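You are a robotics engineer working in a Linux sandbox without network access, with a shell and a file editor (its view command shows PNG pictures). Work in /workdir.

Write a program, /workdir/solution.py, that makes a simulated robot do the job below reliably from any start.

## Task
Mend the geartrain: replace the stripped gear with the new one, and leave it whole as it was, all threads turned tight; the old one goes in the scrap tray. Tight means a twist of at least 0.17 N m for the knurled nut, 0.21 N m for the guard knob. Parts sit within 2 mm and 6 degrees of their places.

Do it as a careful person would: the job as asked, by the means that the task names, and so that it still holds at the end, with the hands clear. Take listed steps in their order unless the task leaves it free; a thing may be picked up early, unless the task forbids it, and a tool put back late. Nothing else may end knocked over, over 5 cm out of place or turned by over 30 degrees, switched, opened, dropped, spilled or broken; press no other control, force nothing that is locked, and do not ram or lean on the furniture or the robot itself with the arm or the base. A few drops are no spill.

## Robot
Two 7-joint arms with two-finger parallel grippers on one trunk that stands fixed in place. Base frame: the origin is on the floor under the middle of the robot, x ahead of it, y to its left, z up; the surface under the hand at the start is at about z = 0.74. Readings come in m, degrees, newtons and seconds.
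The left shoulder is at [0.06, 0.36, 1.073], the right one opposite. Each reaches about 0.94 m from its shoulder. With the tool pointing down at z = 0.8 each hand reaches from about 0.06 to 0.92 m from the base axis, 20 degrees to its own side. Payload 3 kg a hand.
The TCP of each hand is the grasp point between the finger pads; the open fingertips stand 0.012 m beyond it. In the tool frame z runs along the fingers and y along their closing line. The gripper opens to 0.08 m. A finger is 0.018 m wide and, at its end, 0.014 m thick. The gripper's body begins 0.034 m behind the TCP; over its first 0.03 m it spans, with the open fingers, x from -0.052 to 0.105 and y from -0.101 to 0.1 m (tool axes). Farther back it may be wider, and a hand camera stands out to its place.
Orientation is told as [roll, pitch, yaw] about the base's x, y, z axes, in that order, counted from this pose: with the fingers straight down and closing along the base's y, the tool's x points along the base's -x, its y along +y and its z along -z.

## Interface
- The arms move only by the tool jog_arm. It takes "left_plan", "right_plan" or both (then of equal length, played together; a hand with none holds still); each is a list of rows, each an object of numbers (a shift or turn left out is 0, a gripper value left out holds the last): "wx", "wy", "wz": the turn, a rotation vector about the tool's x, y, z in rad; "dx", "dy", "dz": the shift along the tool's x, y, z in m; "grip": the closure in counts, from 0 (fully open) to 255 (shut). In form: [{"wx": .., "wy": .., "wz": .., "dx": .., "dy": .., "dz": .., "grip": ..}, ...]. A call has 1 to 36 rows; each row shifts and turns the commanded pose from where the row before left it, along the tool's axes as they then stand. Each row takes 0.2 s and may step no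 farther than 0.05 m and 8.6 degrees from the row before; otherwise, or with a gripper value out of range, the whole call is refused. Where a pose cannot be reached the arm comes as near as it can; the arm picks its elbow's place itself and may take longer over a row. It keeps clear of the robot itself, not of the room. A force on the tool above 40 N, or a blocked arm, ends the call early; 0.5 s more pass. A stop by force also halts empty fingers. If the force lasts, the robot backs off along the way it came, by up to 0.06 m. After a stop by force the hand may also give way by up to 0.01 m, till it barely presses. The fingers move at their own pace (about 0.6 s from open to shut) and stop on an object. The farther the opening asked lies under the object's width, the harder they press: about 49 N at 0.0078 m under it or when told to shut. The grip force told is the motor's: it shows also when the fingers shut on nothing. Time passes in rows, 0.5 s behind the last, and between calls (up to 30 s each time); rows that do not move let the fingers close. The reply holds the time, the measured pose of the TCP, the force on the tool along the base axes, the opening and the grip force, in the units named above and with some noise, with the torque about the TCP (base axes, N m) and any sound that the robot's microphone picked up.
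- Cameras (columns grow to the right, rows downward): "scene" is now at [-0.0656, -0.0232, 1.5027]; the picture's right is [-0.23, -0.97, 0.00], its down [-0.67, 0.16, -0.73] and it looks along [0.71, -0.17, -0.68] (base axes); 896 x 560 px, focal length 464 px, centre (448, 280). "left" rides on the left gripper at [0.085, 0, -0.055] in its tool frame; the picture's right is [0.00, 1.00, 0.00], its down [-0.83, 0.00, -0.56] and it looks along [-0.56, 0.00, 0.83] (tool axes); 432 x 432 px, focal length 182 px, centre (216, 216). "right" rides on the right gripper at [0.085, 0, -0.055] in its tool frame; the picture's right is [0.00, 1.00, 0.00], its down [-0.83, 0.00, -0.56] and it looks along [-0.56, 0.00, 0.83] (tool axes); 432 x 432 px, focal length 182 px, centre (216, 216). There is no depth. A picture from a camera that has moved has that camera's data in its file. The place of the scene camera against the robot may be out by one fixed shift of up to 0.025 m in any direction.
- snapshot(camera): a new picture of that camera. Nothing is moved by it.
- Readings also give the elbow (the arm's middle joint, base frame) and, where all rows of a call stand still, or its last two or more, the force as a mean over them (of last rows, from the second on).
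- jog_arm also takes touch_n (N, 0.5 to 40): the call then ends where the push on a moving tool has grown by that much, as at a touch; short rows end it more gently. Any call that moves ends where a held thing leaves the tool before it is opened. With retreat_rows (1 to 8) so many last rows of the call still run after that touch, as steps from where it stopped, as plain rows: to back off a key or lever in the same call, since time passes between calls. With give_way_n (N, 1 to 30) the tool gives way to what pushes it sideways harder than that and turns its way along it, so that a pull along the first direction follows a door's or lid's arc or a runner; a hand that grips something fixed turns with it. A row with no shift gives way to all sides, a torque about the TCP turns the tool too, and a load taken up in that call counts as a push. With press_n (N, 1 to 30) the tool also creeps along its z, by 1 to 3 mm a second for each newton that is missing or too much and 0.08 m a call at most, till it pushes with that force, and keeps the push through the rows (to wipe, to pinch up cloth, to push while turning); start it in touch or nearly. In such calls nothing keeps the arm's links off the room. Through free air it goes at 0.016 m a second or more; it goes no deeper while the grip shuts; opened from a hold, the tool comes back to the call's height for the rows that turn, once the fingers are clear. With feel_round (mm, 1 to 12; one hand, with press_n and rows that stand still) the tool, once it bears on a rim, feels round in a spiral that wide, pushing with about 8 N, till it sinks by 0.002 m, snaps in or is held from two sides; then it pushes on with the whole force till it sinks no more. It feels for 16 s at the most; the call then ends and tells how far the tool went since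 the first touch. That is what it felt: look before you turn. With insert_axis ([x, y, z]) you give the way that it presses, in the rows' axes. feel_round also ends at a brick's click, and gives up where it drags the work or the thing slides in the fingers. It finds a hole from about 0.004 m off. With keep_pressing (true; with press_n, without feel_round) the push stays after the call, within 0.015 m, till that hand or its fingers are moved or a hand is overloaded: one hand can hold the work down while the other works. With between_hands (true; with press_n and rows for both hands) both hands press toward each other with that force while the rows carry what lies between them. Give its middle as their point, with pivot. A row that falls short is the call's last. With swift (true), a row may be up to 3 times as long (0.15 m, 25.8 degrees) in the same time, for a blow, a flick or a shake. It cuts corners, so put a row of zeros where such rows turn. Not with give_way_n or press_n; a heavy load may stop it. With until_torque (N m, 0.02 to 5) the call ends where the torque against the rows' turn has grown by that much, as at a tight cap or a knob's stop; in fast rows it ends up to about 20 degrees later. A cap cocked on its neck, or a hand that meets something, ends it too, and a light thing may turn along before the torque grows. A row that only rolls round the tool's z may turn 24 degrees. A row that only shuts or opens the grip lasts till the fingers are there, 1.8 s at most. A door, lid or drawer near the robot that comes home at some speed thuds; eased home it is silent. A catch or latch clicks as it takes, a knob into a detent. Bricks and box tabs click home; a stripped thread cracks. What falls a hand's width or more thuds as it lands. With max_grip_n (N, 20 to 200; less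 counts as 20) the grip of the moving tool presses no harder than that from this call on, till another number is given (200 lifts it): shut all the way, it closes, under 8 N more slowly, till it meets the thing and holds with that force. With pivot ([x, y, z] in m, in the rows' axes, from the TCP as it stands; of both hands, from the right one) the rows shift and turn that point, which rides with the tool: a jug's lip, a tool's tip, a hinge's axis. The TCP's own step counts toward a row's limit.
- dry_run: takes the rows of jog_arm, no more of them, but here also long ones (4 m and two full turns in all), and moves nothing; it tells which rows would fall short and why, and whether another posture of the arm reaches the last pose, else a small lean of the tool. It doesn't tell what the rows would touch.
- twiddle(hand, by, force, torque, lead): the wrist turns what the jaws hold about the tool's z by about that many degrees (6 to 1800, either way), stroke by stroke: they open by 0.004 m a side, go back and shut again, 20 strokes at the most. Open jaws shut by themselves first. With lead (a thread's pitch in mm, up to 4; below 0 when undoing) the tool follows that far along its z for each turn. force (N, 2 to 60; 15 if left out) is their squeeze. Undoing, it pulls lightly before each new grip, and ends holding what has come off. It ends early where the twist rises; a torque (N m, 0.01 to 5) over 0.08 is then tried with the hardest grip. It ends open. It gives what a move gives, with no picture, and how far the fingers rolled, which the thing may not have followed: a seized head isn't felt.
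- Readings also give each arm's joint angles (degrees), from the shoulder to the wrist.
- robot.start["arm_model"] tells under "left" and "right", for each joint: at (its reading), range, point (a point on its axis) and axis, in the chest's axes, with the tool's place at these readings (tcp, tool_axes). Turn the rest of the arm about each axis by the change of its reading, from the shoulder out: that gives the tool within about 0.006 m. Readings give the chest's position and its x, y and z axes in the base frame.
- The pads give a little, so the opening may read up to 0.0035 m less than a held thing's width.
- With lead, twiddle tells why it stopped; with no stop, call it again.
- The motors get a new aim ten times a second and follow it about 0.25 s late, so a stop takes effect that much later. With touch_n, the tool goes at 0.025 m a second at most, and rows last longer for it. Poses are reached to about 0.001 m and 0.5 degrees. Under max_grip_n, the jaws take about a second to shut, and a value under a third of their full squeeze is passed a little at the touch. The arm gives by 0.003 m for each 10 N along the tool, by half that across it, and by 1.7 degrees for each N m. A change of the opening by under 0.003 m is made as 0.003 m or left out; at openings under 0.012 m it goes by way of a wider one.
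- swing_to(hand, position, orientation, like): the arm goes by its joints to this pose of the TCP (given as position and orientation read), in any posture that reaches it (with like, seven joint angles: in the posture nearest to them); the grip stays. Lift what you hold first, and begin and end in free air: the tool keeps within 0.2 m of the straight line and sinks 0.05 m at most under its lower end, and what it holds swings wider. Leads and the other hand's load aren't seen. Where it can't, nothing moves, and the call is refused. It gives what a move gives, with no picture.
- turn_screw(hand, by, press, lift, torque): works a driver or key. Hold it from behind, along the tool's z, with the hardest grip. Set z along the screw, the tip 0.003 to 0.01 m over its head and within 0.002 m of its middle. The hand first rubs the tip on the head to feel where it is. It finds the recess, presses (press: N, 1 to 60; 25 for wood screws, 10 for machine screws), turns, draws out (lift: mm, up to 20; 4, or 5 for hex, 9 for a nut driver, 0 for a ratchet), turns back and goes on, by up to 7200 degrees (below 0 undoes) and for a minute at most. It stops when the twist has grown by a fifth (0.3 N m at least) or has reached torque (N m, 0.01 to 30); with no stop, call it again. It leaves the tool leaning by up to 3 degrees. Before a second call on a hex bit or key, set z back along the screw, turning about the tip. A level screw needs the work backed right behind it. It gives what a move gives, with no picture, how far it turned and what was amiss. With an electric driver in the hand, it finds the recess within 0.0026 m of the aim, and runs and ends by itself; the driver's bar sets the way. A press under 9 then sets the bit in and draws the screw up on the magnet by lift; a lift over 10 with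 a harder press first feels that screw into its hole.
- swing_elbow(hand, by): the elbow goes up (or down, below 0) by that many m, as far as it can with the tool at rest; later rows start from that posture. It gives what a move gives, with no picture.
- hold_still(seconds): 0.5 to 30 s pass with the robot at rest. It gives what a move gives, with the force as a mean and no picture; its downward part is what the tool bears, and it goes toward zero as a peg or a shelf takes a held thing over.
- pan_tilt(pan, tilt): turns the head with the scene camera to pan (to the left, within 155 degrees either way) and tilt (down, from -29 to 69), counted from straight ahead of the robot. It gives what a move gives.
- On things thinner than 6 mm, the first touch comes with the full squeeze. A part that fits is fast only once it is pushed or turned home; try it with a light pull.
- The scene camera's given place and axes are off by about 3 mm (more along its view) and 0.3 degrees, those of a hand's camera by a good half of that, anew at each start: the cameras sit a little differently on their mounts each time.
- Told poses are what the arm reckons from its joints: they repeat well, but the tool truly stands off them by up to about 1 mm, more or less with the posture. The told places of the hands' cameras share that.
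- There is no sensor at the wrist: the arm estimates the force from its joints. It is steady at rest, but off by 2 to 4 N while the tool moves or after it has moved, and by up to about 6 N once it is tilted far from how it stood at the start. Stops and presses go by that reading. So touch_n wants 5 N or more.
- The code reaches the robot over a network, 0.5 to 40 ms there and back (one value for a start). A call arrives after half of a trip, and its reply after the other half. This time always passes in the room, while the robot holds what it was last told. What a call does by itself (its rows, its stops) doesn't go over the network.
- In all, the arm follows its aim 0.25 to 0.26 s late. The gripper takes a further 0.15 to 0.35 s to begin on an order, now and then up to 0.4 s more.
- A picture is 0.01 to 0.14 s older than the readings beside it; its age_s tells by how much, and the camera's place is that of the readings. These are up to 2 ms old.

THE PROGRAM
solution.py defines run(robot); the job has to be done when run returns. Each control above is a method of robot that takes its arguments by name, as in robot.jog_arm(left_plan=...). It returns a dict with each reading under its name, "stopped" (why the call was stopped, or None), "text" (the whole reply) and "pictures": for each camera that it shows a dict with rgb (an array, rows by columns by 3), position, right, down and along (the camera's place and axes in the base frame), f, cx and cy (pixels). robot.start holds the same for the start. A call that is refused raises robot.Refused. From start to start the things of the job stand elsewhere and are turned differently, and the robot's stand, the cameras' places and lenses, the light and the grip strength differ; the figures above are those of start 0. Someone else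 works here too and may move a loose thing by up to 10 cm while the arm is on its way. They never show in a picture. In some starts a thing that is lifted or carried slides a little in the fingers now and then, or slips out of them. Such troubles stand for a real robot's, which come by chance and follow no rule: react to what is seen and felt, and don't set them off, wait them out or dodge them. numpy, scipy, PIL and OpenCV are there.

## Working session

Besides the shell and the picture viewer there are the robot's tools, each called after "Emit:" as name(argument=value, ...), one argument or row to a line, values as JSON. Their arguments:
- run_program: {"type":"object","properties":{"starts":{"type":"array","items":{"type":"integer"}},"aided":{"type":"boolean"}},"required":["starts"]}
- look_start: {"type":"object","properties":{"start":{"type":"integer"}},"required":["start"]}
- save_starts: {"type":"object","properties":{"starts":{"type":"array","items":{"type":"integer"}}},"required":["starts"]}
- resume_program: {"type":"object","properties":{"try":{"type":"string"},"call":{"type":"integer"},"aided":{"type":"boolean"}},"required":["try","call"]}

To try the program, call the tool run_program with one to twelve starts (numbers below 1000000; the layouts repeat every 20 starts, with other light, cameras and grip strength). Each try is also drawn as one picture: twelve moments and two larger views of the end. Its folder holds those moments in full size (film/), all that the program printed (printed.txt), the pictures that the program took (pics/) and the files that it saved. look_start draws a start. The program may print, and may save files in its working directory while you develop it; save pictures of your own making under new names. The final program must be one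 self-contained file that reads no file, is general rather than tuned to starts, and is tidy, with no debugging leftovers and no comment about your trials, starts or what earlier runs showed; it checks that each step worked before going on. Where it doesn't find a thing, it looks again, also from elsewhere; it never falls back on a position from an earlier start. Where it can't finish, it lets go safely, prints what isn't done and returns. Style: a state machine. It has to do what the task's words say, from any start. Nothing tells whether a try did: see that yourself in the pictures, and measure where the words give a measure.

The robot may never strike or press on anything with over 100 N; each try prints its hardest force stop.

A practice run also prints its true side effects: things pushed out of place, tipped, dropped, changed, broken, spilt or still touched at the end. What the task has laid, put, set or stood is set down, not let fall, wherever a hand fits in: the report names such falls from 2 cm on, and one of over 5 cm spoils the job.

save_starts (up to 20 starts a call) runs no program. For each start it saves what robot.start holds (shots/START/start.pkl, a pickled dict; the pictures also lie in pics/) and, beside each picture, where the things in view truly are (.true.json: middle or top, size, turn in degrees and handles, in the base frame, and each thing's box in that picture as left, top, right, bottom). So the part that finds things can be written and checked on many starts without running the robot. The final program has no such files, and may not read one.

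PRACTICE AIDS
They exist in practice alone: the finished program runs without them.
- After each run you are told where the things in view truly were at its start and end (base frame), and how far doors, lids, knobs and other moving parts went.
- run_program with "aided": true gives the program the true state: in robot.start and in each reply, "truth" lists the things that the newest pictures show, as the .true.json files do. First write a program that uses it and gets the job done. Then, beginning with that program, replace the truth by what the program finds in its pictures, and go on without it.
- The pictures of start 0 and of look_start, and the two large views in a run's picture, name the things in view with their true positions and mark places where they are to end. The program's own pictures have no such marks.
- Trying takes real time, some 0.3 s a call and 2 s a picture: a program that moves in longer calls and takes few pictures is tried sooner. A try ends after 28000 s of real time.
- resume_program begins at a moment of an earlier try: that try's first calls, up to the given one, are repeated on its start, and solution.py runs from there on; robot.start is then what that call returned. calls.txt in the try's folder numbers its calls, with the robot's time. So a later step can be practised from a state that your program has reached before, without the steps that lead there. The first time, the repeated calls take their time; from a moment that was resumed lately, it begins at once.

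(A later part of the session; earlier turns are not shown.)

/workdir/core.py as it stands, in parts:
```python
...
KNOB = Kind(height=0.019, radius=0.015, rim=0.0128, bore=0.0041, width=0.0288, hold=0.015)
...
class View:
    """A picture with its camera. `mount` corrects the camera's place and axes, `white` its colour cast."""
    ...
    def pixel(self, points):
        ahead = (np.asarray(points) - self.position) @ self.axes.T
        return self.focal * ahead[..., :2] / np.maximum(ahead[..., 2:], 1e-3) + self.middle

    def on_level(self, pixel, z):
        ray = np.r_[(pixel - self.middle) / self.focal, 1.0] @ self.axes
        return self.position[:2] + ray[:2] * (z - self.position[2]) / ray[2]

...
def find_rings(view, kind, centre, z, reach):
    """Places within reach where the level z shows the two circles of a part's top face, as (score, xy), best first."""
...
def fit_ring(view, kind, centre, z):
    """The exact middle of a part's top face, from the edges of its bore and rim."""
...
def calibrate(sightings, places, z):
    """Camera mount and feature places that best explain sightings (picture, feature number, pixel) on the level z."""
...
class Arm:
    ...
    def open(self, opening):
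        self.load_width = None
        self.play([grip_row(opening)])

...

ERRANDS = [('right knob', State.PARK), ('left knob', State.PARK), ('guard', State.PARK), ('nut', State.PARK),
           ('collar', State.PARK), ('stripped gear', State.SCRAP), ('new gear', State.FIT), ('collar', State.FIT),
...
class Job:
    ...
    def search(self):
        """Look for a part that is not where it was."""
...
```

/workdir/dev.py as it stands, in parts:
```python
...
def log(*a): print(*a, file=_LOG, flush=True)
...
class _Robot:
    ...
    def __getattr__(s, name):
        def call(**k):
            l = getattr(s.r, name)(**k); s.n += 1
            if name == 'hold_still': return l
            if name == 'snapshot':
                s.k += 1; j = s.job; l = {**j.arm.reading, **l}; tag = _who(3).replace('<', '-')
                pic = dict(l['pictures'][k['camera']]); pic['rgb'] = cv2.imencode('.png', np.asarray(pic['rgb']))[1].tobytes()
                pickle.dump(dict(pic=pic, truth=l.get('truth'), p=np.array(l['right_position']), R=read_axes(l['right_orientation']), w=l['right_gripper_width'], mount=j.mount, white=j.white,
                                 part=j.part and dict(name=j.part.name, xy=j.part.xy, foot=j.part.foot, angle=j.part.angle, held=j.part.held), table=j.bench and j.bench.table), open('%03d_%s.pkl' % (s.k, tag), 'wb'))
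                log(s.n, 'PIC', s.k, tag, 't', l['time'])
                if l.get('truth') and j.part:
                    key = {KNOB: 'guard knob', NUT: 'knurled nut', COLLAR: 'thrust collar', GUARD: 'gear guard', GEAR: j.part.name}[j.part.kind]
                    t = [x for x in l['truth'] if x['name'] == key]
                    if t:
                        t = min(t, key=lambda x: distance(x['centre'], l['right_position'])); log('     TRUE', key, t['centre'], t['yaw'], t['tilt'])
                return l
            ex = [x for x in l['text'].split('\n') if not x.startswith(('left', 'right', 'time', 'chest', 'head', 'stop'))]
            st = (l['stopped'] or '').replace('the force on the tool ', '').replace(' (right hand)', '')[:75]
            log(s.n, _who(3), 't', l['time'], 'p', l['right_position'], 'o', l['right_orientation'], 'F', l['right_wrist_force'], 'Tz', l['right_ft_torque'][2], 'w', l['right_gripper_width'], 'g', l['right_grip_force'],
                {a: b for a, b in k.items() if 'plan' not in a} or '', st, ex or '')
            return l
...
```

View /workdir/runs/012_start7/film.png

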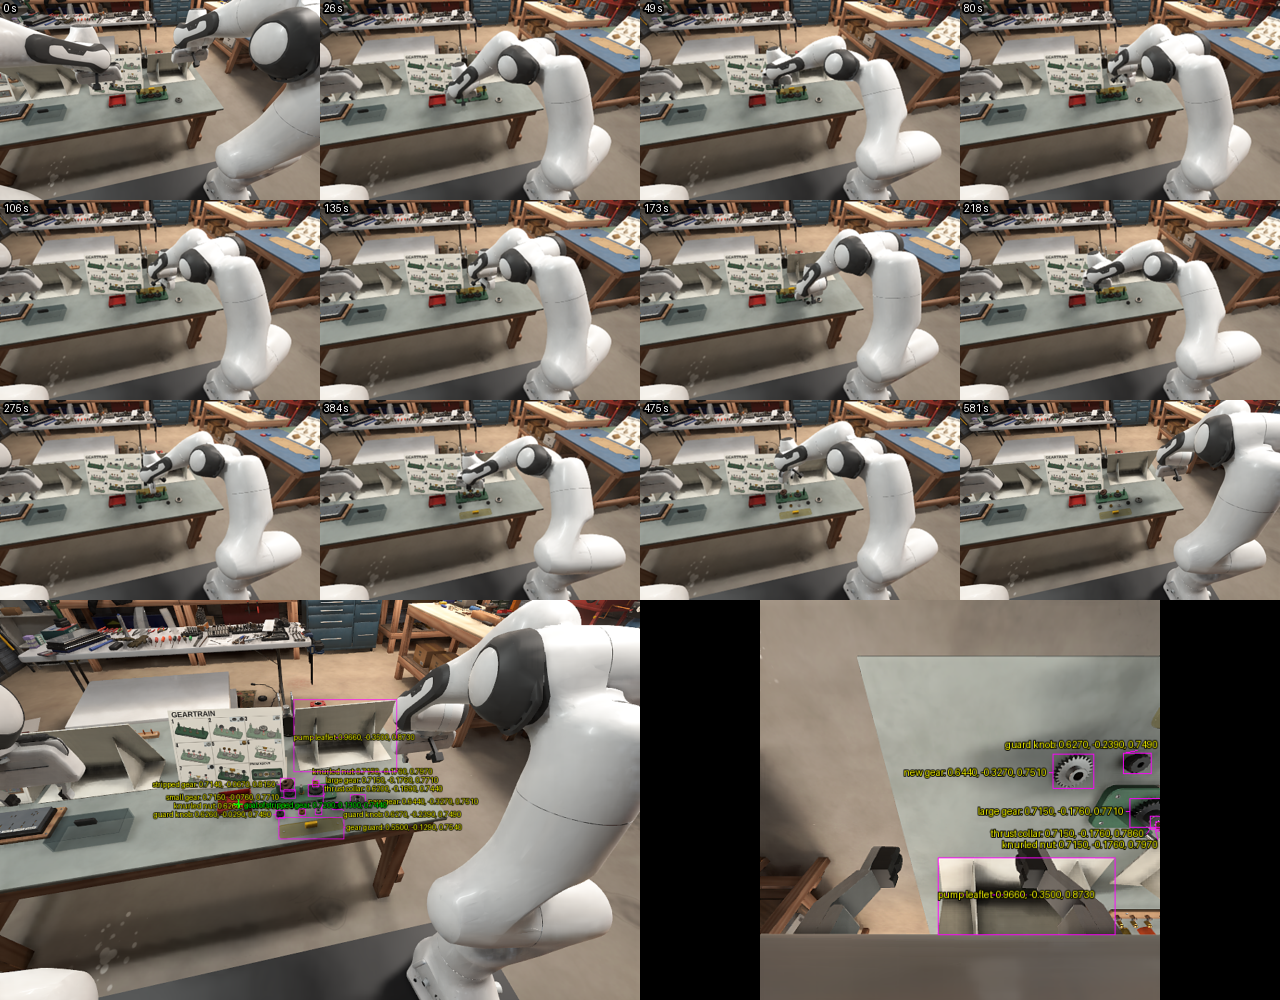

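```bash
cd /workdir && cat > lg.sh <<'E'
# lg.sh run start from to
awk -v a=$3 -v b=$4 '{ if ($1 ~ /^[0-9]+$/) n=$1; if (n>=a && n<=b) print }' runs/$1_start$2/log.txt | sed -E 's/the force on the tool //; s/\[\]//; s/np.float64//g; s/array//g' | cut -c1-${5:-190}
E
sh lg.sh 012 7 232 262; echo; sh lg.sh 012 1 255 285
```

```text
232 move<pick<<module> t 425.2 p [0.7156, -0.1228, 0.7842] o [-0.2, 0.2, 55.1] F [0.9, 0.1, 2.1] Tz 0.15 w 0.038 g 0.1 {'touch_n': 12}  
233 shut<pick<<module> t 426.4 p [0.7154, -0.1225, 0.7842] o [-0.2, 0.2, 55.1] F [0.0, 1.1, 1.8] Tz 0.2 w 0.0251 g 41.8   
235 PIC 28 seen_in_hand-lift_off-pick t 427.4
     TRUE stripped gear [0.716, -0.122, 0.771] -90.0 0
   > ring_near [0.7156, -0.1218]
   > seen_in_hand [0.0008, 0.0]
236 shift<lift_off<pick t 429.6 p [0.7151, -0.1223, 0.8127] o [-0.2, 0.2, 55.1] F [-0.6, 0.4, -1.1] Tz -0.14 w 0.0251 g 41.8   
== STATE scrap stripped gear
237 travel<scrap<<module> t 431.7 p [0.716, -0.049, 0.8646] o [0.0, 0.0, 41.3] F [0.1, 0.2, -0.3] Tz -0.01 w 0.0 g 32.1  stopped in row 8: the held thing left the tool; the commanded pose is
   > after State.RECOVER
== STATE recover stripped gear
238 open<recover<<module> t 432.8 p [0.7158, -0.0488, 0.8645] o [0.0, 0.0, 41.3] F [0.4, 0.4, 0.0] Tz 0.02 w 0.036 g 0.0   
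239 shift<recover<<module> t 434.8 p [0.7161, -0.0487, 0.8901] o [0.0, -0.1, 41.3] F [0.6, -0.5, 0.0] Tz -0.17 w 0.036 g 0.0   
== STATE search stripped gear
240 open<search<<module> t 435.9 p [0.7161, -0.0487, 0.8901] o [0.0, -0.1, 41.3] F [0.6, -0.6, -0.1] Tz -0.17 w 0.0601 g 0.2   
241 travel<look_over<search t 438.1 p [0.7161, -0.0491, 0.9102] o [0.2, -0.1, 0.0] F [0.9, -0.6, 0.4] Tz -0.05 w 0.0601 g 0.0   
243 PIC 29 look_over-search--module> t 439.1
     TRUE stripped gear [0.714, -0.067, 0.815] -108.0 20
   > spot_part None
244 travel<look_over<search t 441.8 p [0.7159, -0.1389, 0.9108] o [0.0, -0.1, 49.9] F [0.0, 2.5, 0.7] Tz -0.03 w 0.0601 g 0.1   
246 PIC 30 look_over-search--module> t 442.9
     TRUE stripped gear [0.714, -0.067, 0.815] -108.0 20
   > spot_part (0.31605589389801025, ([ 0.72680346, -0.0182109 ]), 0.018)
== STATE pick stripped gear
247 open<pick<<module> t 444.4 p [0.7161, -0.1388, 0.9105] o [0.0, 0.0, 49.9] F [0.1, 2.5, 0.9] Tz 0.01 w 0.0469 g 0.0   
248 travel<pick<<module> t 447.1 p [0.7272, -0.0184, 0.8521] o [-0.2, 0.1, 40.1] F [0.2, -0.8, 0.6] Tz 0.06 w 0.0469 g 0.0   
250 PIC 31 sight-pick--module> t 448.2
     TRUE stripped gear [0.714, -0.067, 0.815] -108.0 20
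   > spot_part None
   > after State.RECOVER
== STATE recover stripped gear
251 open<recover<<module> t 449.2 p [0.7273, -0.0186, 0.8522] o [-0.2, 0.1, 40.1] F [0.2, -0.9, 0.5] Tz 0.08 w 0.0581 g 0.1   
252 shift<recover<<module> t 451.1 p [0.7269, -0.0187, 0.8774] o [0.1, -0.3, 40.1] F [-0.4, 0.0, -0.4] Tz -0.04 w 0.0581 g 0.1   
== STATE search stripped gear
253 open<search<<module> t 452.4 p [0.7269, -0.0187, 0.8774] o [0.1, -0.3, 40.1] F [-0.4, 0.0, -0.4] Tz -0.04 w 0.0611 g 0.0   
254 travel<look_over<search t 454.6 p [0.7264, -0.0184, 0.9098] o [0.2, 0.1, -0.3] F [0.1, 0.1, 0.1] Tz 0.04 w 0.0611 g 0.0   
256 PIC 32 look_over-search--module> t 455.6
     TRUE stripped gear [0.714, -0.067, 0.815] -108.0 20
   > spot_part None
257 travel<look_over<search t 458.3 p [0.7268, -0.1081, 0.9091] o [-0.1, 0.0, 49.9] F [0.0, 0.1, 1.1] Tz 0.08 w 0.0611 g 0.1   
259 PIC 33 look_over-search--module> t 459.4
     TRUE stripped gear [0.714, -0.067, 0.815] -108.0 20
   > spot_part (0.41430845856666565, ([ 0.72392514, -0.02868291]), 0.018)
== STATE pick stripped gear
260 open<pick<<module> t 460.7 p [0.7267, -0.1078, 0.9093] o [-0.1, 0.0, 49.8] F [-0.1, 0.1, 1.3] Tz 0.08 w 0.0469 g 0.0   
261 travel<pick<<module> t 462.9 p [0.7233, -0.0281, 0.8525] o [0.1, 0.0, 59.9] F [0.6, 0.6, 1.0] Tz 0.1 w 0.0469 g 0.1   

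255 PIC 33 sight-pick--module> t 467.1
     TRUE new gear [0.619, -0.242, 0.751] -174.0 0
   > spot_part (0.5262664556503296, ([ 0.61817439, -0.24159544]), 0.0)
256 move<pick<<module> t 468.9 p [0.6183, -0.2418, 0.7651] o [0.1, 0.0, 44.7] F [-0.4, 1.5, 1.1] Tz 0.15 w 0.0471 g 0.1 {'touch_n': 12}  
257 shut<pick<<module> t 470.5 p [0.6183, -0.2422, 0.7651] o [-0.1, 0.2, 45.1] F [0.9, 0.5, 0.5] Tz 0.19 w 0.0251 g 46.7   
259 PIC 34 seen_in_hand-lift_off-pick t 471.5
     TRUE new gear [0.619, -0.242, 0.751] -174.0 0
   > ring_near [0.6177, -0.2412]
   > seen_in_hand [0.0003, 0.0]
260 shift<lift_off<pick t 472.5 p [0.6175, -0.2421, 0.77] o [-0.1, 0.3, 45.0] F [0.0, 1.2, -2.3] Tz 0.12 w 0.0251 g 47.4   
== STATE fit new gear
261 travel<fit<<module> t 476.8 p [0.6136, -0.0213, 0.8358] o [-0.1, 0.3, 59.8] F [-1.2, 0.9, -2.8] Tz 0.07 w 0.0249 g 46.9   
262 move<fit<<module> t 477.5 p [0.6138, -0.0214, 0.8321] o [-0.1, 0.3, 59.8] F [-1.3, 1.8, -2.8] Tz 0.0 w 0.0249 g 47.1   
264 PIC 35 seen_in_hand-check_hold-fit t 478.6
     TRUE new gear [0.614, -0.021, 0.812] -159.0 0
   > ring_near None
   > seen_in_hand None
265 shift<feel_down<fit t 481.1 p [0.6145, -0.0227, 0.7928] o [-0.1, -0.1, 60.2] F [1.1, -0.8, -0.7] Tz 0.08 w 0.0249 g 46.9 {'touch_n': 7}  
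266 shift<feel_down<fit t 482.2 p [0.6146, -0.0222, 0.7911] o [0.0, 0.0, 60.2] F [-2.0, -2.1, -0.3] Tz 0.19 w 0.0249 g 47.3 {'touch_n': 7} stopped in row 3: changed by as much as was asked; 
267 fit<<module><_run_code t 485.9 p [0.6147, -0.0222, 0.791] o [-0.1, 0.0, 60.0] F [0.2, -3.1, 4.3] Tz 0.06 w 0.0249 g 46.9 {'press_n': 5}  
268 shift<feel_down<fit t 487.1 p [0.6147, -0.0222, 0.791] o [-0.1, 0.0, 60.0] F [-0.7, -2.6, 1.5] Tz 0.04 w 0.0249 g 47.1 {'touch_n': 7} stopped in row 3: changed by as much as was asked; t
269 fit<<module><_run_code t 490.8 p [0.6147, -0.0222, 0.791] o [-0.1, 0.0, 60.3] F [0.8, -2.5, 3.9] Tz 0.05 w 0.0249 g 47.2 {'press_n': 5}  
270 shift<feel_down<fit t 492.0 p [0.6147, -0.0222, 0.791] o [-0.1, 0.1, 60.3] F [-0.1, -1.9, 1.0] Tz 0.03 w 0.0249 g 47.1 {'touch_n': 7} stopped in row 3: changed by as much as was asked; t
271 fit<<module><_run_code t 495.7 p [0.6147, -0.0222, 0.791] o [-0.1, 0.1, 60.2] F [2.1, -2.8, 3.4] Tz 0.15 w 0.0249 g 47.4 {'press_n': 5}  
272 shift<feel_down<fit t 496.9 p [0.6147, -0.0222, 0.791] o [-0.1, 0.1, 60.2] F [0.9, -2.3, 0.5] Tz 0.12 w 0.0249 g 46.5 {'touch_n': 7} stopped in row 3: changed by as much as was asked; th
273 fit<<module><_run_code t 500.6 p [0.6145, -0.0222, 0.791] o [0.1, -0.2, 60.3] F [0.0, -2.1, 2.5] Tz 0.02 w 0.0249 g 47.0 {'press_n': 5}  
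   > after State.RECOVER
== STATE recover new gear
274 shift<recover<<module> t 502.7 p [0.6139, -0.021, 0.8135] o [0.2, 0.0, 60.3] F [-0.3, -1.1, -3.8] Tz 0.11 w 0.0249 g 46.5   
== STATE park new gear
   > free_spot (([0.52418231, 0.13059037]), (100.0))
275 travel<park<<module> t 506.1 p [0.5237, 0.1326, 0.8069] o [0.0, 0.0, 99.9] F [-1.7, 1.2, -1.8] Tz 0.24 w 0.0249 g 47.0   
276 shift<feel_down<park t 508.4 p [0.5242, 0.1322, 0.7725] o [0.0, 0.0, 99.9] F [-1.3, 0.6, -2.8] Tz 0.14 w 0.0249 g 47.2 {'touch_n': 7}  
277 shift<feel_down<park t 509.5 p [0.5244, 0.1322, 0.771] o [0.0, 0.0, 99.9] F [-1.4, -0.2, 0.6] Tz 0.13 w 0.0249 g 47.2 {'touch_n': 7} stopped in row 3: changed by as much as was asked; th
278 shift<feel_down<park t 510.6 p [0.5245, 0.1323, 0.771] o [0.0, 0.0, 99.9] F [-1.6, 0.1, 1.0] Tz 0.15 w 0.0249 g 46.9 {'touch_n': 7} stopped in row 3: changed by as much as was asked; the
279 open<let_go<park t 511.7 p [0.5245, 0.1323, 0.771] o [0.0, 0.0, 99.9] F [-1.3, 0.0, 0.5] Tz 0.13 w 0.0467 g 0.0   
280 move<let_go<park t 513.0 p [0.5244, 0.1321, 0.8013] o [0.0, 0.0, 99.9] F [-0.3, 0.9, -1.1] Tz 0.04 w 0.0467 g 0.1   
282 PIC 36 sight-park--module> t 514.1
     TRUE new gear [0.524, 0.133, 0.751] -119.0 0
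   > spot_part (0.6009312272071838, ([0.52312163, 0.1342657 ]), 0.0)
== STATE fetch new gear
283 travel<look_over<read_mesh t 518.0 p [0.644, -0.0216, 0.8596] o [-0.2, 0.1, -0.3] F [-0.3, 1.1, -2.1] Tz -0.02 w 0.0467 g 0.0   
285 PIC 37 look_over-read_mesh-fetch t 519.0
     TRUE new gear [0.524, 0.133, 0.751] -119.0 0
== STATE pick new gear
```

```bash
cd /workdir && cat > pk.py <<'E'
import pickle,glob,numpy as np,cv2,sys
def one(f):
    d=pickle.load(open(f,'rb'))
    if isinstance(d['pic']['rgb'],bytes): d['pic']['rgb']=cv2.imdecode(np.frombuffer(d['pic']['rgb'],np.uint8),1)
    return d
def load(s,pat,run='012'):
    return [(f,one(f)) for f in sorted(glob.glob(f'runs/{run}_start{s}/{pat}.pkl'))]
KEY={'right knob':'guard knob','left knob':'guard knob','nut':'knurled nut','collar':'thrust collar','guard':'gear guard'}
def true(d,near=None):
    n=d['part']['name'];t=[x for x in d['truth'] or [] if x['name']==KEY.get(n,n)]
    near=d['p'] if near is None else near
    return min(t,key=lambda x:np.linalg.norm(np.subtract(x['centre'],near))) if t else None
def mont(ims,out,cols,scale=1,labels=None):
    ims=[cv2.resize(np.ascontiguousarray(i).astype(np.uint8),None,fx=scale,fy=scale,interpolation=cv2.INTER_CUBIC if scale>1 else cv2.INTER_AREA) for i in ims]
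    ims=[np.dstack([i]*3) if i.ndim==2 else i for i in ims]
    h=max(i.shape[0] for i in ims);w=max(i.shape[1] for i in ims);rows=-(-len(ims)//cols)
    M=np.zeros((rows*h,cols*w,3),np.uint8)
    for k,i in enumerate(ims):
        if labels: cv2.putText(i,str(labels[k]),(3,12),0,0.42,(255,0,255),1)
        M[k//cols*h:k//cols*h+i.shape[0],k%cols*w:k%cols*w+i.shape[1]]=i
    cv2.imwrite('view/'+out,M[...,::-1])
E
cat > u1.py <<'E'
from pk import *
import re
H={'right knob':.015-.0095,'left knob':.015-.0095,'nut':.014-.0065,'collar':.0138-.004,'guard':.02-.0135,'new gear':.025-.011,'stripped gear':.025-.011}
for s in (0,1,2,5,6,7,9,10,11,13,17,19):
    log=open(f'runs/012_start{s}/log.txt').read()
    out=[]
    for f,d in load(s,'*seen_in_hand*'):
        k=int(f.split('/')[-1][:3]);t=true(d)
        m=re.search(r'PIC %d seen.*?> seen_in_hand (\S+)'%k,log,re.S).group(1).strip('[,')
        if t is None: out.append(f'{k}:?');continue
        l=(np.array(t['centre'])-d['p'])@d['R'];l[2]-=H[d['part']['name']]
        if 'lift_off' in f: ref=(l,m);continue
        dl=(l-ref[0])*1000
        dm=None if 'None' in (m,ref[1]) else round((float(m)-float(ref[1]))*1000,1)
        if abs(dl).max()>1.4 or t['tilt']>2 or (dm and abs(dm)>1.5): out.append(f"{k}:{d['part']['name']} d={dl.round(1)} tilt{t['tilt']} meas={dm}")
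    print(s,' | '.join(out))
E
python3 u1.py
```

```text
0 45:nut d=[-0.8 -0.5  0.5] tilt0 meas=-1.9 | 57:right knob d=[0.9 0.1 0.7] tilt0 meas=-2.5 | 62:right knob d=[ 0.   0.2 -0.1] tilt0 meas=-1.8 | 67:left knob d=[-0.4 -0.4  0.2] tilt0 meas=-2.7 | 72:left knob d=[-1.1 -0.3 -0.1] tilt0 meas=-2.1 | 77:left knob d=[0.4 0.  0.2] tilt0 meas=-1.9
1 35:new gear d=[-0.   0.4  6.1] tilt0 meas=None | 67:right knob d=[0.3 1.  0.4] tilt0 meas=1.6
2 
5 46:collar d=[-0.5 -0.2  0.5] tilt0 meas=-1.7 | 51:nut d=[-0.3 -1.3  1.3] tilt0 meas=-2.7 | 56:nut d=[ 0.  -0.7  1.8] tilt0 meas=-3.5 | 61:nut d=[ 0.3 -0.4 -1. ] tilt0 meas=-2.1
6 51:guard d=[ 0.3 -0.3  0.2] tilt0 meas=-1.7 | 60:left knob d=[ 0.2 -0.6  1.5] tilt0 meas=0.3
7 
9 58:nut d=[-0.3  0.7  0. ] tilt0 meas=2.2 | 75:right knob d=[0.2 0.2 0.5] tilt0 meas=2.3
10 45:nut d=[-0.4  0.5  0.3] tilt0 meas=-2.1 | 50:nut d=[-0.3  1.1 -0.3] tilt0 meas=-1.7 | 60:right knob d=[-0.   0.7  0.7] tilt0 meas=-1.6 | 65:left knob d=[0.2 1.2 0.8] tilt0 meas=-1.6
11 
13 35:new gear d=[-1.4 -0.4  0.1] tilt0 meas=-0.7 | 45:nut d=[-1.3 -1.6  1.2] tilt1 meas=-2.1 | 50:nut d=[-1.7 -1.  -0.4] tilt0 meas=-1.8 | 63:right knob d=[-1.4 -2.3 -0. ] tilt0 meas=-1.0 | 68:left knob d=[-1.3 -2.1  0. ] tilt0 meas=-0.8
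17 
19 85:right knob d=[-0.5 -0.   0.5] tilt0 meas=-1.8 | 90:left knob d=[-0.3  0.5  1.1] tilt0 meas=-2.1
```

```bash
cd /workdir && cat > u2.py <<'E'
from pk import *
import core
ims=[];lab=[]
for s,ks in ((0,(56,57)),(5,(55,56)),(9,(74,75)),(1,(34,35))):
    for k in ks:
        f,d=load(s,f'{k:03d}*')[0];pic=d['pic']
        A=np.array([pic['right'],pic['down'],pic['along']])
        print(s,k,((np.array(pic['position'])-d['p'])@d['R']*1000).round(2),(A@d['R']).round(4).ravel(),d['w'])
        ims.append(pic['rgb'][230:380,140:290]);lab.append(f'{s} {k}')
mont(ims,'a.png',4,2.2,lab)
E
python3 u2.py
```

```text
0 56 [ 84.2   -0.3  -56.15] [ 4.000e-04  1.000e+00  2.400e-03 -8.268e-01  1.800e-03 -5.625e-01
 -5.625e-01 -1.700e-03  8.268e-01] 0.0288
0 57 [ 86.09  -0.51 -56.05] [ 2.000e-04  1.000e+00 -1.800e-03 -8.274e-01 -8.000e-04 -5.616e-01
 -5.615e-01  1.700e-03  8.275e-01] 0.0288
5 55 [ 84.65  -0.7  -56.1 ] [-2.000e-04  1.000e+00  0.000e+00 -8.277e-01 -2.000e-04 -5.611e-01
 -5.612e-01 -1.000e-04  8.278e-01] 0.0215
5 56 [ 85.72   0.1  -55.95] [-5.000e-04  1.000e+00 -9.000e-04 -8.266e-01 -9.000e-04 -5.627e-01
 -5.628e-01  4.000e-04  8.266e-01] 0.0215
9 74 [ 85.91  -0.15 -56.  ] [ 1.000e-03  1.000e+00 -2.000e-04 -8.275e-01  8.000e-04 -5.614e-01
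 -5.614e-01  7.000e-04  8.275e-01] 0.0286
9 75 [ 84.44   0.8  -56.45] [ 1.7000e-03  1.0001e+00  1.0000e-04 -8.2660e-01  1.6000e-03 -5.6290e-01
 -5.6280e-01  9.0000e-04  8.2670e-01] 0.0286
1 34 [ 85.54   0.97 -56.3 ] [-2.300e-03  1.000e+00 -4.000e-04 -8.266e-01 -2.100e-03 -5.629e-01
 -5.628e-01 -9.000e-04  8.265e-01] 0.0251
1 35 [ 85.37   0.95 -56.06] [-1.500e-03  1.000e+00  2.000e-04 -8.259e-01 -1.200e-03 -5.638e-01
 -5.638e-01 -1.100e-03  8.260e-01] 0.0249
```

View /workdir/view/a.png

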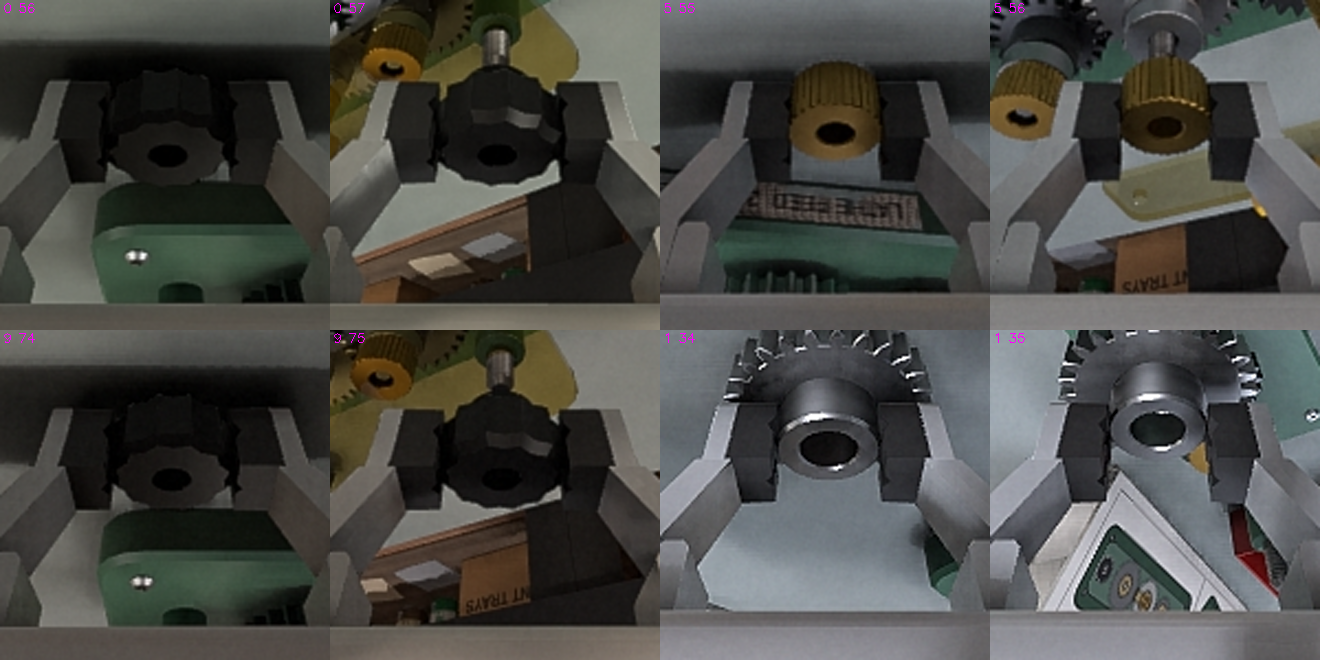

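```bash
cd /workdir && cat > u3.py <<'E'
from pk import *
import re
from scipy.spatial.transform import Rotation as Ro
for s in (0,1,2,5,6,7,9,10,11,13,17,19):
    D=[d for f,d in load(s,'*') if d['pic']['rgb'].shape[0]==432]
    A=np.vstack([np.c_[d['R'],np.eye(3)] for d in D]);b=np.concatenate([np.array(d['pic']['position'])-d['p'] for d in D])
    w=np.r_[np.zeros((1,5)).ravel(),1][None]
    x=np.linalg.lstsq(np.vstack([A,w]),np.r_[b,0],rcond=None)[0];r=(A@x-b).reshape(-1,3)
    log=open(f'runs/012_start{s}/log.txt').read()
    posts=np.array(eval(re.search(r'posts (.*?\]\])',log).group(1)))
    tr=sorted([t['centre'][:2] for t in D[0]['truth'] if t['name']=='guard knob'],key=lambda c:c[1])
    sh=np.array(re.search(r'shaft \[(.*?)\]',log).group(1).split(),float)
    print(s,'c',(x[:3]*1e3).round(2),'e',(x[3:5]*1e3).round(2),'rms',(r.std(0)*1e3).round(2),'posterr',((posts-tr)*1e3).round(1).tolist(),'shaft',((sh-np.mean(tr,0)-(0,.008))*1e3).round(1),'mount',(D[-1]['mount']*1e3).round(1))
E
python3 u3.py
```

```text
0 c [ 8.511e+01  3.000e-02 -5.600e+01] e [ 0.76 -0.11] rms [0.17 0.16 0.16] posterr [[0.9, -0.5], [1.0, -0.6]] shaft [ 0.9 -0.6] mount [-0.1 -0.7  1.8  0.1  1.5  1.7]
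1 c [ 8.510e+01  1.000e-02 -5.611e+01] e [-0.86  0.15] rms [0.15 0.17 0.16] posterr [[-0.9, 0.6], [-0.8, 0.6]] shaft [-0.8  0.9] mount [ 0.1  0.7 -0.8 -0.   1.   1.1]
2 c [ 8.505e+01  1.000e-02 -5.575e+01] e [-0.54  0.28] rms [0.15 0.16 0.15] posterr [[-0.5, 0.5], [-0.5, 0.5]] shaft [-0.5  0.6] mount [-1.3  1.5 -0.7  0.2 -0.1 -0.2]
5 c [ 8.507e+01 -1.000e-02 -5.590e+01] e [ 0.57 -0.34] rms [0.16 0.17 0.19] posterr [[0.6, -1.1], [0.6, -0.9]] shaft [ 0.7 -0.9] mount [-1.7 -1.3 -1.2 -1.4  0.9  0.5]
6 c [ 8.508e+01  1.000e-02 -5.599e+01] e [-0.44  0.58] rms [0.16 0.16 0.18] posterr [[-0.9, 0.1], [-0.5, -0.1]] shaft [-0.6  0.3] mount [-0.8 -0.7  2.5  0.4 -0.4 -0.9]
7 c [ 8.507e+01 -1.000e-02 -5.586e+01] e [0.15 0.58] rms [0.16 0.13 0.15] posterr [[0.2, 0.3], [0.3, 0.3]] shaft [0.4 0.3] mount [ 0.7 -1.  -1.5 -0.8  0.5  0.9]
9 c [ 8.504e+01  2.000e-02 -5.605e+01] e [-0.77 -0.42] rms [0.15 0.18 0.17] posterr [[-0.7, -0.4], [-0.8, -0.2]] shaft [-0.7  0. ] mount [-1.1 -0.1  0.7  0.   0.8  0.6]
10 c [ 8.508e+01  2.000e-02 -5.600e+01] e [0.75 0.34] rms [0.17 0.17 0.15] posterr [[1.2, 1.0], [1.0, 1.1]] shaft [1.2 1.1] mount [-2.2  0.6  2.4  1.1  1.   0.7]
11 c [ 8.505e+01  2.000e-02 -5.585e+01] e [0.52 0.35] rms [0.14 0.17 0.17] posterr [[0.8, 0.2], [0.6, 0.5]] shaft [0.7 0.3] mount [ 0.2 -0.5  1.1 -0.5  1.3  1.5]
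13 c [ 85.05  -0.   -55.72] e [ 0.54 -0.16] rms [0.14 0.14 0.15] posterr [[1.2, -1.3], [1.4, -1.2]] shaft [ 1.4 -1.1] mount [-0.6 -1.2 -1.2 -0.5  0.7  0.8]
17 c [ 8.506e+01 -3.000e-02 -5.576e+01] e [-0.43 -0.35] rms [0.16 0.15 0.16] posterr [[-0.3, 0.1], [-0.3, -0.2]] shaft [-0.4  0. ] mount [-1.4  0.4  0.2  0.1 -0.3 -0.8]
19 c [ 8.508e+01 -2.000e-02 -5.589e+01] e [0.85 0.11] rms [0.16 0.18 0.15] posterr [[1.0, 0.3], [1.0, 0.4]] shaft [1.1 0.4] mount [ 1.  -0.6 -0.1 -0.4  1.8  2.5]
```

```bash
cd /workdir && cat > u4.py <<'E'
from pk import *
import re,core
from core import *
from scipy.spatial.transform import Rotation as Ro
np.set_printoptions(suppress=True,linewidth=200)
def rigid(d,d0):
    pic=dict(d['pic']);T=d['R']@d0['R'].T
    pic['position']=d['p']+T@(np.array(d0['pic']['position'])-d0['p'])
    for k in ('right','down','along'): pic[k]=T@np.array(d0['pic'][k])
    return pic
for s in (0,1,2,5,6,7,9,10,11,13,17,19):
    L=[(f,d) for f,d in load(s,'*') if d['pic']['rgb'].shape[0]==432];D=[d for f,d in L]
    A0=np.array([[0,1,0],[-.827,0,-.562],[-.562,0,.827]])
    rv=[Ro.from_matrix(np.array([d['pic'][k] for k in ('right','down','along')]).T@(d['R']@A0.T).T).as_rotvec() for d in D]
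    A=np.vstack([np.c_[d['R'],np.eye(3)] for d in D]);x=np.linalg.lstsq(np.vstack([A,[0,0,0,0,0,1]]),np.r_[np.concatenate(rv),0],rcond=None)[0]
    r=(A@x-np.concatenate(rv)).reshape(-1,3).std(0)
    tr=np.array(sorted([t['centre'][:2] for t in load(s,'001*')[0][1]['truth'] if t['name']=='guard knob'],key=lambda c:c[1]))
    M=[d for f,d in L if 'measure' in f];z=D[-1]['table']+.099
    out=[]
    for mode in (0,1):
        S=[]
        for d in M:
            pic=rigid(d,D[0]) if mode else d['pic'];v=View(pic,white=d['white'],rows=262);k=int(np.argmin(np.linalg.norm(tr-d['p'][:2],axis=1)))
            rr=find_rings(v,KNOB,tr[k],z,.012);xy=fit_ring(v,KNOB,rr[0][1],z);S.append((pic,k,v.pixel(np.r_[xy,z])))
        m,p=calibrate(S,tr,z)
        res=np.array([View(pic,m).on_level(px,z)-p[k] for pic,k,px in S])
        out.append(f'err {((p-tr)*1e3).round(1).ravel()} res {res.std()*1e3:.2f} m {(m*1e3).round(1)}')
    print(s,'rot e',np.degrees(x[3:5]).round(2),np.degrees(r).round(3),*out,sep=' | ')
E
python3 u4.py
```

```text
0 | rot e | [-0.1  -0.03] | [0.03  0.027 0.027] | err [ 0.9 -0.5  1.  -0.6] res 0.11 m [-0.1 -0.7  1.8  0.1  1.4  1.7] | err [-0.  -0.3 -0.  -0.2] res 0.18 m [-0.1 -1.2  1.6 -0.5  1.3  1.7]
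1 | rot e | [ 0.06 -0.03] | [0.027 0.032 0.031] | err [-0.9  0.6 -0.8  0.6] res 0.15 m [ 0.1  0.7 -0.8 -0.   1.1  1.1] | err [-0.   0.4 -0.3  0.6] res 0.16 m [-0.3  0.9 -0.8  0.3 -0.8 -1.1]
2 | rot e | [0.   0.02] | [0.025 0.03  0.03 ] | err [-0.5  0.5 -0.5  0.5] res 0.12 m [-1.3  1.5 -0.7  0.2 -0.1 -0.2] | err [ 0.2  0.  -0.1  0.1] res 0.11 m [-1.3  2.2 -0.  -0.   1.8  1.8]
5 | rot e | [0.01 0.04] | [0.028 0.03  0.03 ] | err [ 0.5 -1.1  0.7 -0.8] res 0.17 m [-1.7 -1.3 -1.3 -1.3  0.9  0.7] | err [ 0.2 -0.9  0.2 -0.6] res 0.13 m [-1.3 -1.3 -1.9 -1.3 -0.2 -0.4]
6 | rot e | [-0.05 -0.02] | [0.029 0.029 0.029] | err [-0.9  0.1 -0.5 -0.1] res 0.12 m [-0.8 -0.7  2.5  0.4 -0.4 -0.9] | err [-0.5 -0.4 -0.3 -0.6] res 0.17 m [-1.5 -0.3  3.2  0.2 -1.  -1.7]
7 | rot e | [0.01 0.01] | [0.032 0.027 0.03 ] | err [0.2 0.3 0.3 0.3] res 0.13 m [ 0.7 -1.  -1.5 -0.8  0.5  1. ] | err [ 0.1 -0.1  0.1 -0.3] res 0.13 m [ 0.3 -1.2 -2.2 -0.8  0.4  0.7]
9 | rot e | [ 0.02 -0.  ] | [0.027 0.028 0.032] | err [-0.7 -0.4 -0.8 -0.2] res 0.06 m [-1.1 -0.1  0.7  0.   0.8  0.5] | err [-0.   0.3  0.1  0.1] res 0.11 m [-0.7  0.6  1.2  0.2  0.6  0.6]
10 | rot e | [ 0.07 -0.04] | [0.029 0.03  0.032] | err [1.2 0.9 1.  1.1] res 0.16 m [-2.2  0.6  2.4  1.1  1.   0.7] | err [0.2 0.6 0.2 0.5] res 0.08 m [-2.4  0.3  2.2  0.3  2.7  2.6]
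11 | rot e | [0.05 0.06] | [0.03  0.031 0.029] | err [0.8 0.2 0.6 0.5] res 0.19 m [ 0.2 -0.5  1.1 -0.5  1.3  1.6] | err [ 0.3 -0.1  0.2 -0.2] res 0.17 m [-0.4 -0.8  0.5 -0.5 -0.  -0.1]
13 | rot e | [-0.   -0.03] | [0.025 0.028 0.033] | err [ 1.2 -1.3  1.4 -1.2] res 0.07 m [-0.6 -1.2 -1.2 -0.5  0.7  0.8] | err [ 0.6 -1.1  1.  -1. ] res 0.11 m [-0.4 -1.7 -1.1 -0.4 -0.9 -0.8]
17 | rot e | [ 0.05 -0.04] | [0.03  0.026 0.032] | err [-0.3  0.1 -0.3 -0.2] res 0.16 m [-1.4  0.4  0.2  0.1 -0.3 -0.9] | err [-0.1  0.2 -0.  -0. ] res 0.11 m [-1.   0.7  0.6  0.3  0.1 -0.1]
19 | rot e | [0.01 0.01] | [0.033 0.029 0.028] | err [1.  0.3 1.  0.4] res 0.12 m [ 1.  -0.6 -0.1 -0.4  1.8  2.5] | err [0.3 0.2 0.3 0.1] res 0.10 m [ 1.  -1.2 -0.3 -0.5  0.6  1. ]
```

```bash
cd /workdir && sh lg.sh 012 5 147 172 150; echo; grep -A4 -m3 "STATE pick right knob" runs/012_start5/log.txt | cut -c1-150; grep "TRUE guard knob" runs/012_start5/log.txt | uniq | tail -5; echo; sh lg.sh 012 1 341 344 150;  sh lg.sh 012 11 261 266 150; cat > u5.py <<'E'
from pk import *
ims=[];lab=[]
for s,ks in ((5,(19,20,21)),(7,(29,30,33))):
    for k in ks:
        f,d=load(s,f'{k:03d}*')[0];ims.append(d['pic']['rgb'][:380]);lab.append(f'{s} {k}')
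mont(ims,'a.png',3,1,lab)
E
python3 u5.py
```

```text
147 PIC 18 seen_in_hand-lift_off-pick t 272.0
     TRUE gear guard [0.715, -0.18, 0.829] -90.0 0
   > seen_in_hand [0.0011, -0.0002]
148 shift<lift_off<pick t 273.5 p [0.7149, -0.1814, 0.8537] o [0.1, 0.0, 89.7] F [-0.6, 2.2, -3.8] Tz -0.18 w 0.0136 g 38.8   
== STATE park guard
   > free_spot (([ 0.55058926, -0.18096746]), (89.98764261879833))
149 travel<park<<module> t 275.5 p [0.6163, -0.1806, 0.8293] o [-0.1, 0.0, 89.7] F [-0.2, 2.3, -0.7] Tz -0.02 w 0.0 g 30.4  stopped in row 8: the held
   > after State.RECOVER
== STATE recover guard
150 open<recover<<module> t 276.7 p [0.6162, -0.1805, 0.8293] o [0.0, 0.0, 89.7] F [0.3, 3.0, -0.6] Tz -0.01 w 0.0249 g 0.0   
151 shift<recover<<module> t 278.6 p [0.6168, -0.1802, 0.8549] o [0.0, 0.0, 89.7] F [-0.9, 0.6, -1.8] Tz -0.35 w 0.0249 g 0.0   
== STATE search guard
152 open<search<<module> t 279.7 p [0.6169, -0.1802, 0.8549] o [0.0, 0.0, 89.7] F [-0.9, 0.6, -1.7] Tz -0.35 w 0.06 g 0.1   
153 travel<look_over<search t 283.0 p [0.6164, -0.1803, 0.9797] o [0.2, -0.1, -0.2] F [-1.5, 1.8, -1.6] Tz -0.3 w 0.06 g 0.1   
155 PIC 19 look_over-search--module> t 284.0
     TRUE gear guard [0.62, -0.173, 0.764] -82.0 5
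== STATE pick guard
156 open<pick<<module> t 285.4 p [0.6164, -0.1803, 0.9796] o [0.2, -0.1, -0.1] F [-1.5, 1.8, -1.5] Tz -0.29 w 0.036 g 0.1   
157 travel<pick<<module> t 288.9 p [0.6238, -0.1692, 0.8233] o [0.1, -0.1, 96.0] F [-1.5, 2.4, -0.1] Tz 0.12 w 0.036 g 0.0   
159 PIC 20 sight-pick--module> t 289.9
     TRUE gear guard [0.59, -0.178, 0.754] -76.0 0
   > after State.RECOVER
== STATE recover guard
160 open<recover<<module> t 291.0 p [0.6239, -0.1691, 0.8238] o [0.1, -0.1, 95.9] F [-1.8, 2.3, -0.3] Tz 0.08 w 0.047 g 0.1   
161 shift<recover<<module> t 292.9 p [0.6234, -0.169, 0.8493] o [0.1, -0.1, 95.9] F [-2.8, 3.5, -2.4] Tz -0.18 w 0.047 g 0.1   
== STATE search guard
162 open<search<<module> t 294.1 p [0.6234, -0.169, 0.8492] o [0.1, -0.1, 95.9] F [-2.8, 3.5, -2.3] Tz -0.17 w 0.06 g 0.1   
163 travel<look_over<search t 297.6 p [0.6232, -0.1688, 0.9805] o [0.0, 0.0, -0.1] F [-0.4, 3.0, -1.6] Tz -0.22 w 0.06 g 0.1   
165 PIC 21 look_over-search--module> t 298.6
     TRUE gear guard [0.59, -0.178, 0.754] -76.0 0
== STATE pick guard
166 open<pick<<module> t 299.7 p [0.6231, -0.1688, 0.9804] o [-0.1, 0.0, -0.1] F [-0.9, 3.4, -1.2] Tz -0.17 w 0.036 g 0.0   
167 travel<pick<<module> t 303.5 p [0.5912, -0.1793, 0.8096] o [-0.1, 0.4, 103.9] F [-0.2, 1.1, -0.7] Tz 0.0 w 0.036 g 0.1   
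169 PIC 22 sight-pick--module> t 304.5
     TRUE gear guard [0.59, -0.178, 0.754] -76.0 0
170 move<pick<<module> t 306.0 p [0.5905, -0.1793, 0.7881] o [-0.1, 0.4, 103.9] F [-1.2, 1.2, 0.4] Tz 0.02 w 0.036 g 0.1 {'touch_n': 12}  
172 PIC 23 sight-pick--module> t 307.0
     TRUE gear guard [0.59, -0.178, 0.754] -76.0 0

== STATE pick right knob
490 open<pick<<module> t 773.5 p [0.7157, -0.1807, 0.864] o [0.0, 0.1, 90.1] F [-2.5, 1.7, 0.3] Tz -0.13 w 0.0508 g 0.1   
491 travel<pick<<module> t 776.6 p [0.6256, -0.301, 0.8196] o [0.3, -0.1, 10.2] F [-0.4, 2.3, 0.8] Tz -0.27 w 0.0508 g 0.0   
493 PIC 73 sight-pick--module> t 777.6
     TRUE guard knob [0.625, -0.315, 0.753] -20.0 48
--
== STATE pick right knob
500 open<pick<<module> t 785.5 p [0.6262, -0.3017, 0.9098] o [0.0, 0.2, -0.5] F [0.0, 2.2, -1.2] Tz -0.13 w 0.0508 g 0.1   
501 travel<pick<<module> t 787.3 p [0.6195, -0.3146, 0.8197] o [0.0, 0.2, 9.7] F [-0.5, 3.1, 0.3] Tz 0.01 w 0.0508 g 0.0   
503 PIC 75 sight-pick--module> t 788.3
     TRUE guard knob [0.625, -0.315, 0.753] -20.0 48
--
== STATE pick right knob
510 open<pick<<module> t 795.9 p [0.6192, -0.3153, 0.9102] o [0.0, -0.1, -0.1] F [-0.9, 1.4, -0.4] Tz -0.16 w 0.0508 g 0.1   
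511 travel<pick<<module> t 797.6 p [0.6198, -0.3149, 0.8205] o [0.0, 0.0, 10.3] F [-0.7, 1.8, -0.7] Tz -0.1 w 0.0508 g 0.1   
513 PIC 77 sight-pick--module> t 798.6
     TRUE guard knob [0.625, -0.315, 0.753] -20.0 48
     TRUE guard knob [0.715, -0.276, 0.842] -47.0 0
     TRUE guard knob [0.625, -0.3, 0.749] 175.0 0
     TRUE guard knob [0.717, -0.085, 0.841] -49.0 0
     TRUE guard knob [0.624, -0.08, 0.749] 148.0 0
     TRUE guard knob [0.625, -0.315, 0.753] -20.0 48

341 shift<lift_off<pick t 583.9 p [0.5254, -0.0186, 0.7606] o [0.1, 0.1, 9.8] F [-1.4, 1.5, -2.0] Tz 0.0 w 0.0219 g 47.1   
== STATE fit nut
342 travel<fit<<module> t 585.1 p [0.5304, -0.0186, 0.8091] o [-0.2, 0.1, 19.9] F [-0.4, 0.2, 0.2] Tz 0.02 w 0.0 g 32.8  stopped in row 4: the held th
   > after State.RECOVER
== STATE recover nut
343 open<recover<<module> t 586.3 p [0.5305, -0.0185, 0.809] o [-0.2, 0.1, 19.8] F [-0.1, 0.1, -0.5] Tz 0.02 w 0.0331 g 0.1   
344 shift<recover<<module> t 588.2 p [0.5305, -0.0191, 0.8338] o [-0.2, 0.1, 19.8] F [0.9, 0.7, -0.6] Tz 0.0 w 0.0331 g 0.0   
== STATE search nut
261 shift<lift_off<pick t 468.5 p [0.7465, -0.2756, 0.7705] o [0.1, 0.2, 5.1] F [-0.8, -0.6, -2.5] Tz 0.05 w 0.0252 g 40.0   
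== STATE fit new gear
262 travel<fit<<module> t 469.9 p [0.7367, -0.2514, 0.8392] o [0.1, -0.2, 11.3] F [-0.7, -1.4, 0.5] Tz 0.31 w 0.0 g 30.9  stopped in row 4: the held t
   > after State.RECOVER
== STATE recover new gear
263 open<recover<<module> t 471.1 p [0.7368, -0.2511, 0.8395] o [0.1, -0.2, 11.3] F [-1.0, -1.1, 0.4] Tz 0.32 w 0.036 g 0.0   
264 shift<recover<<module> t 473.0 p [0.7364, -0.2513, 0.8643] o [0.1, -0.2, 11.3] F [-0.1, -1.4, -1.2] Tz 0.0 w 0.036 g 0.1   
== STATE search new gear
265 open<search<<module> t 474.1 p [0.7365, -0.2513, 0.8643] o [0.1, -0.2, 11.3] F [-0.1, -1.5, -1.2] Tz 0.0 w 0.0601 g 0.0   
266 travel<look_over<search t 475.9 p [0.6855, -0.2512, 0.9103] o [0.1, 0.0, -0.1] F [-0.4, -1.5, -0.5] Tz -0.07 w 0.0601 g 0.0   
```

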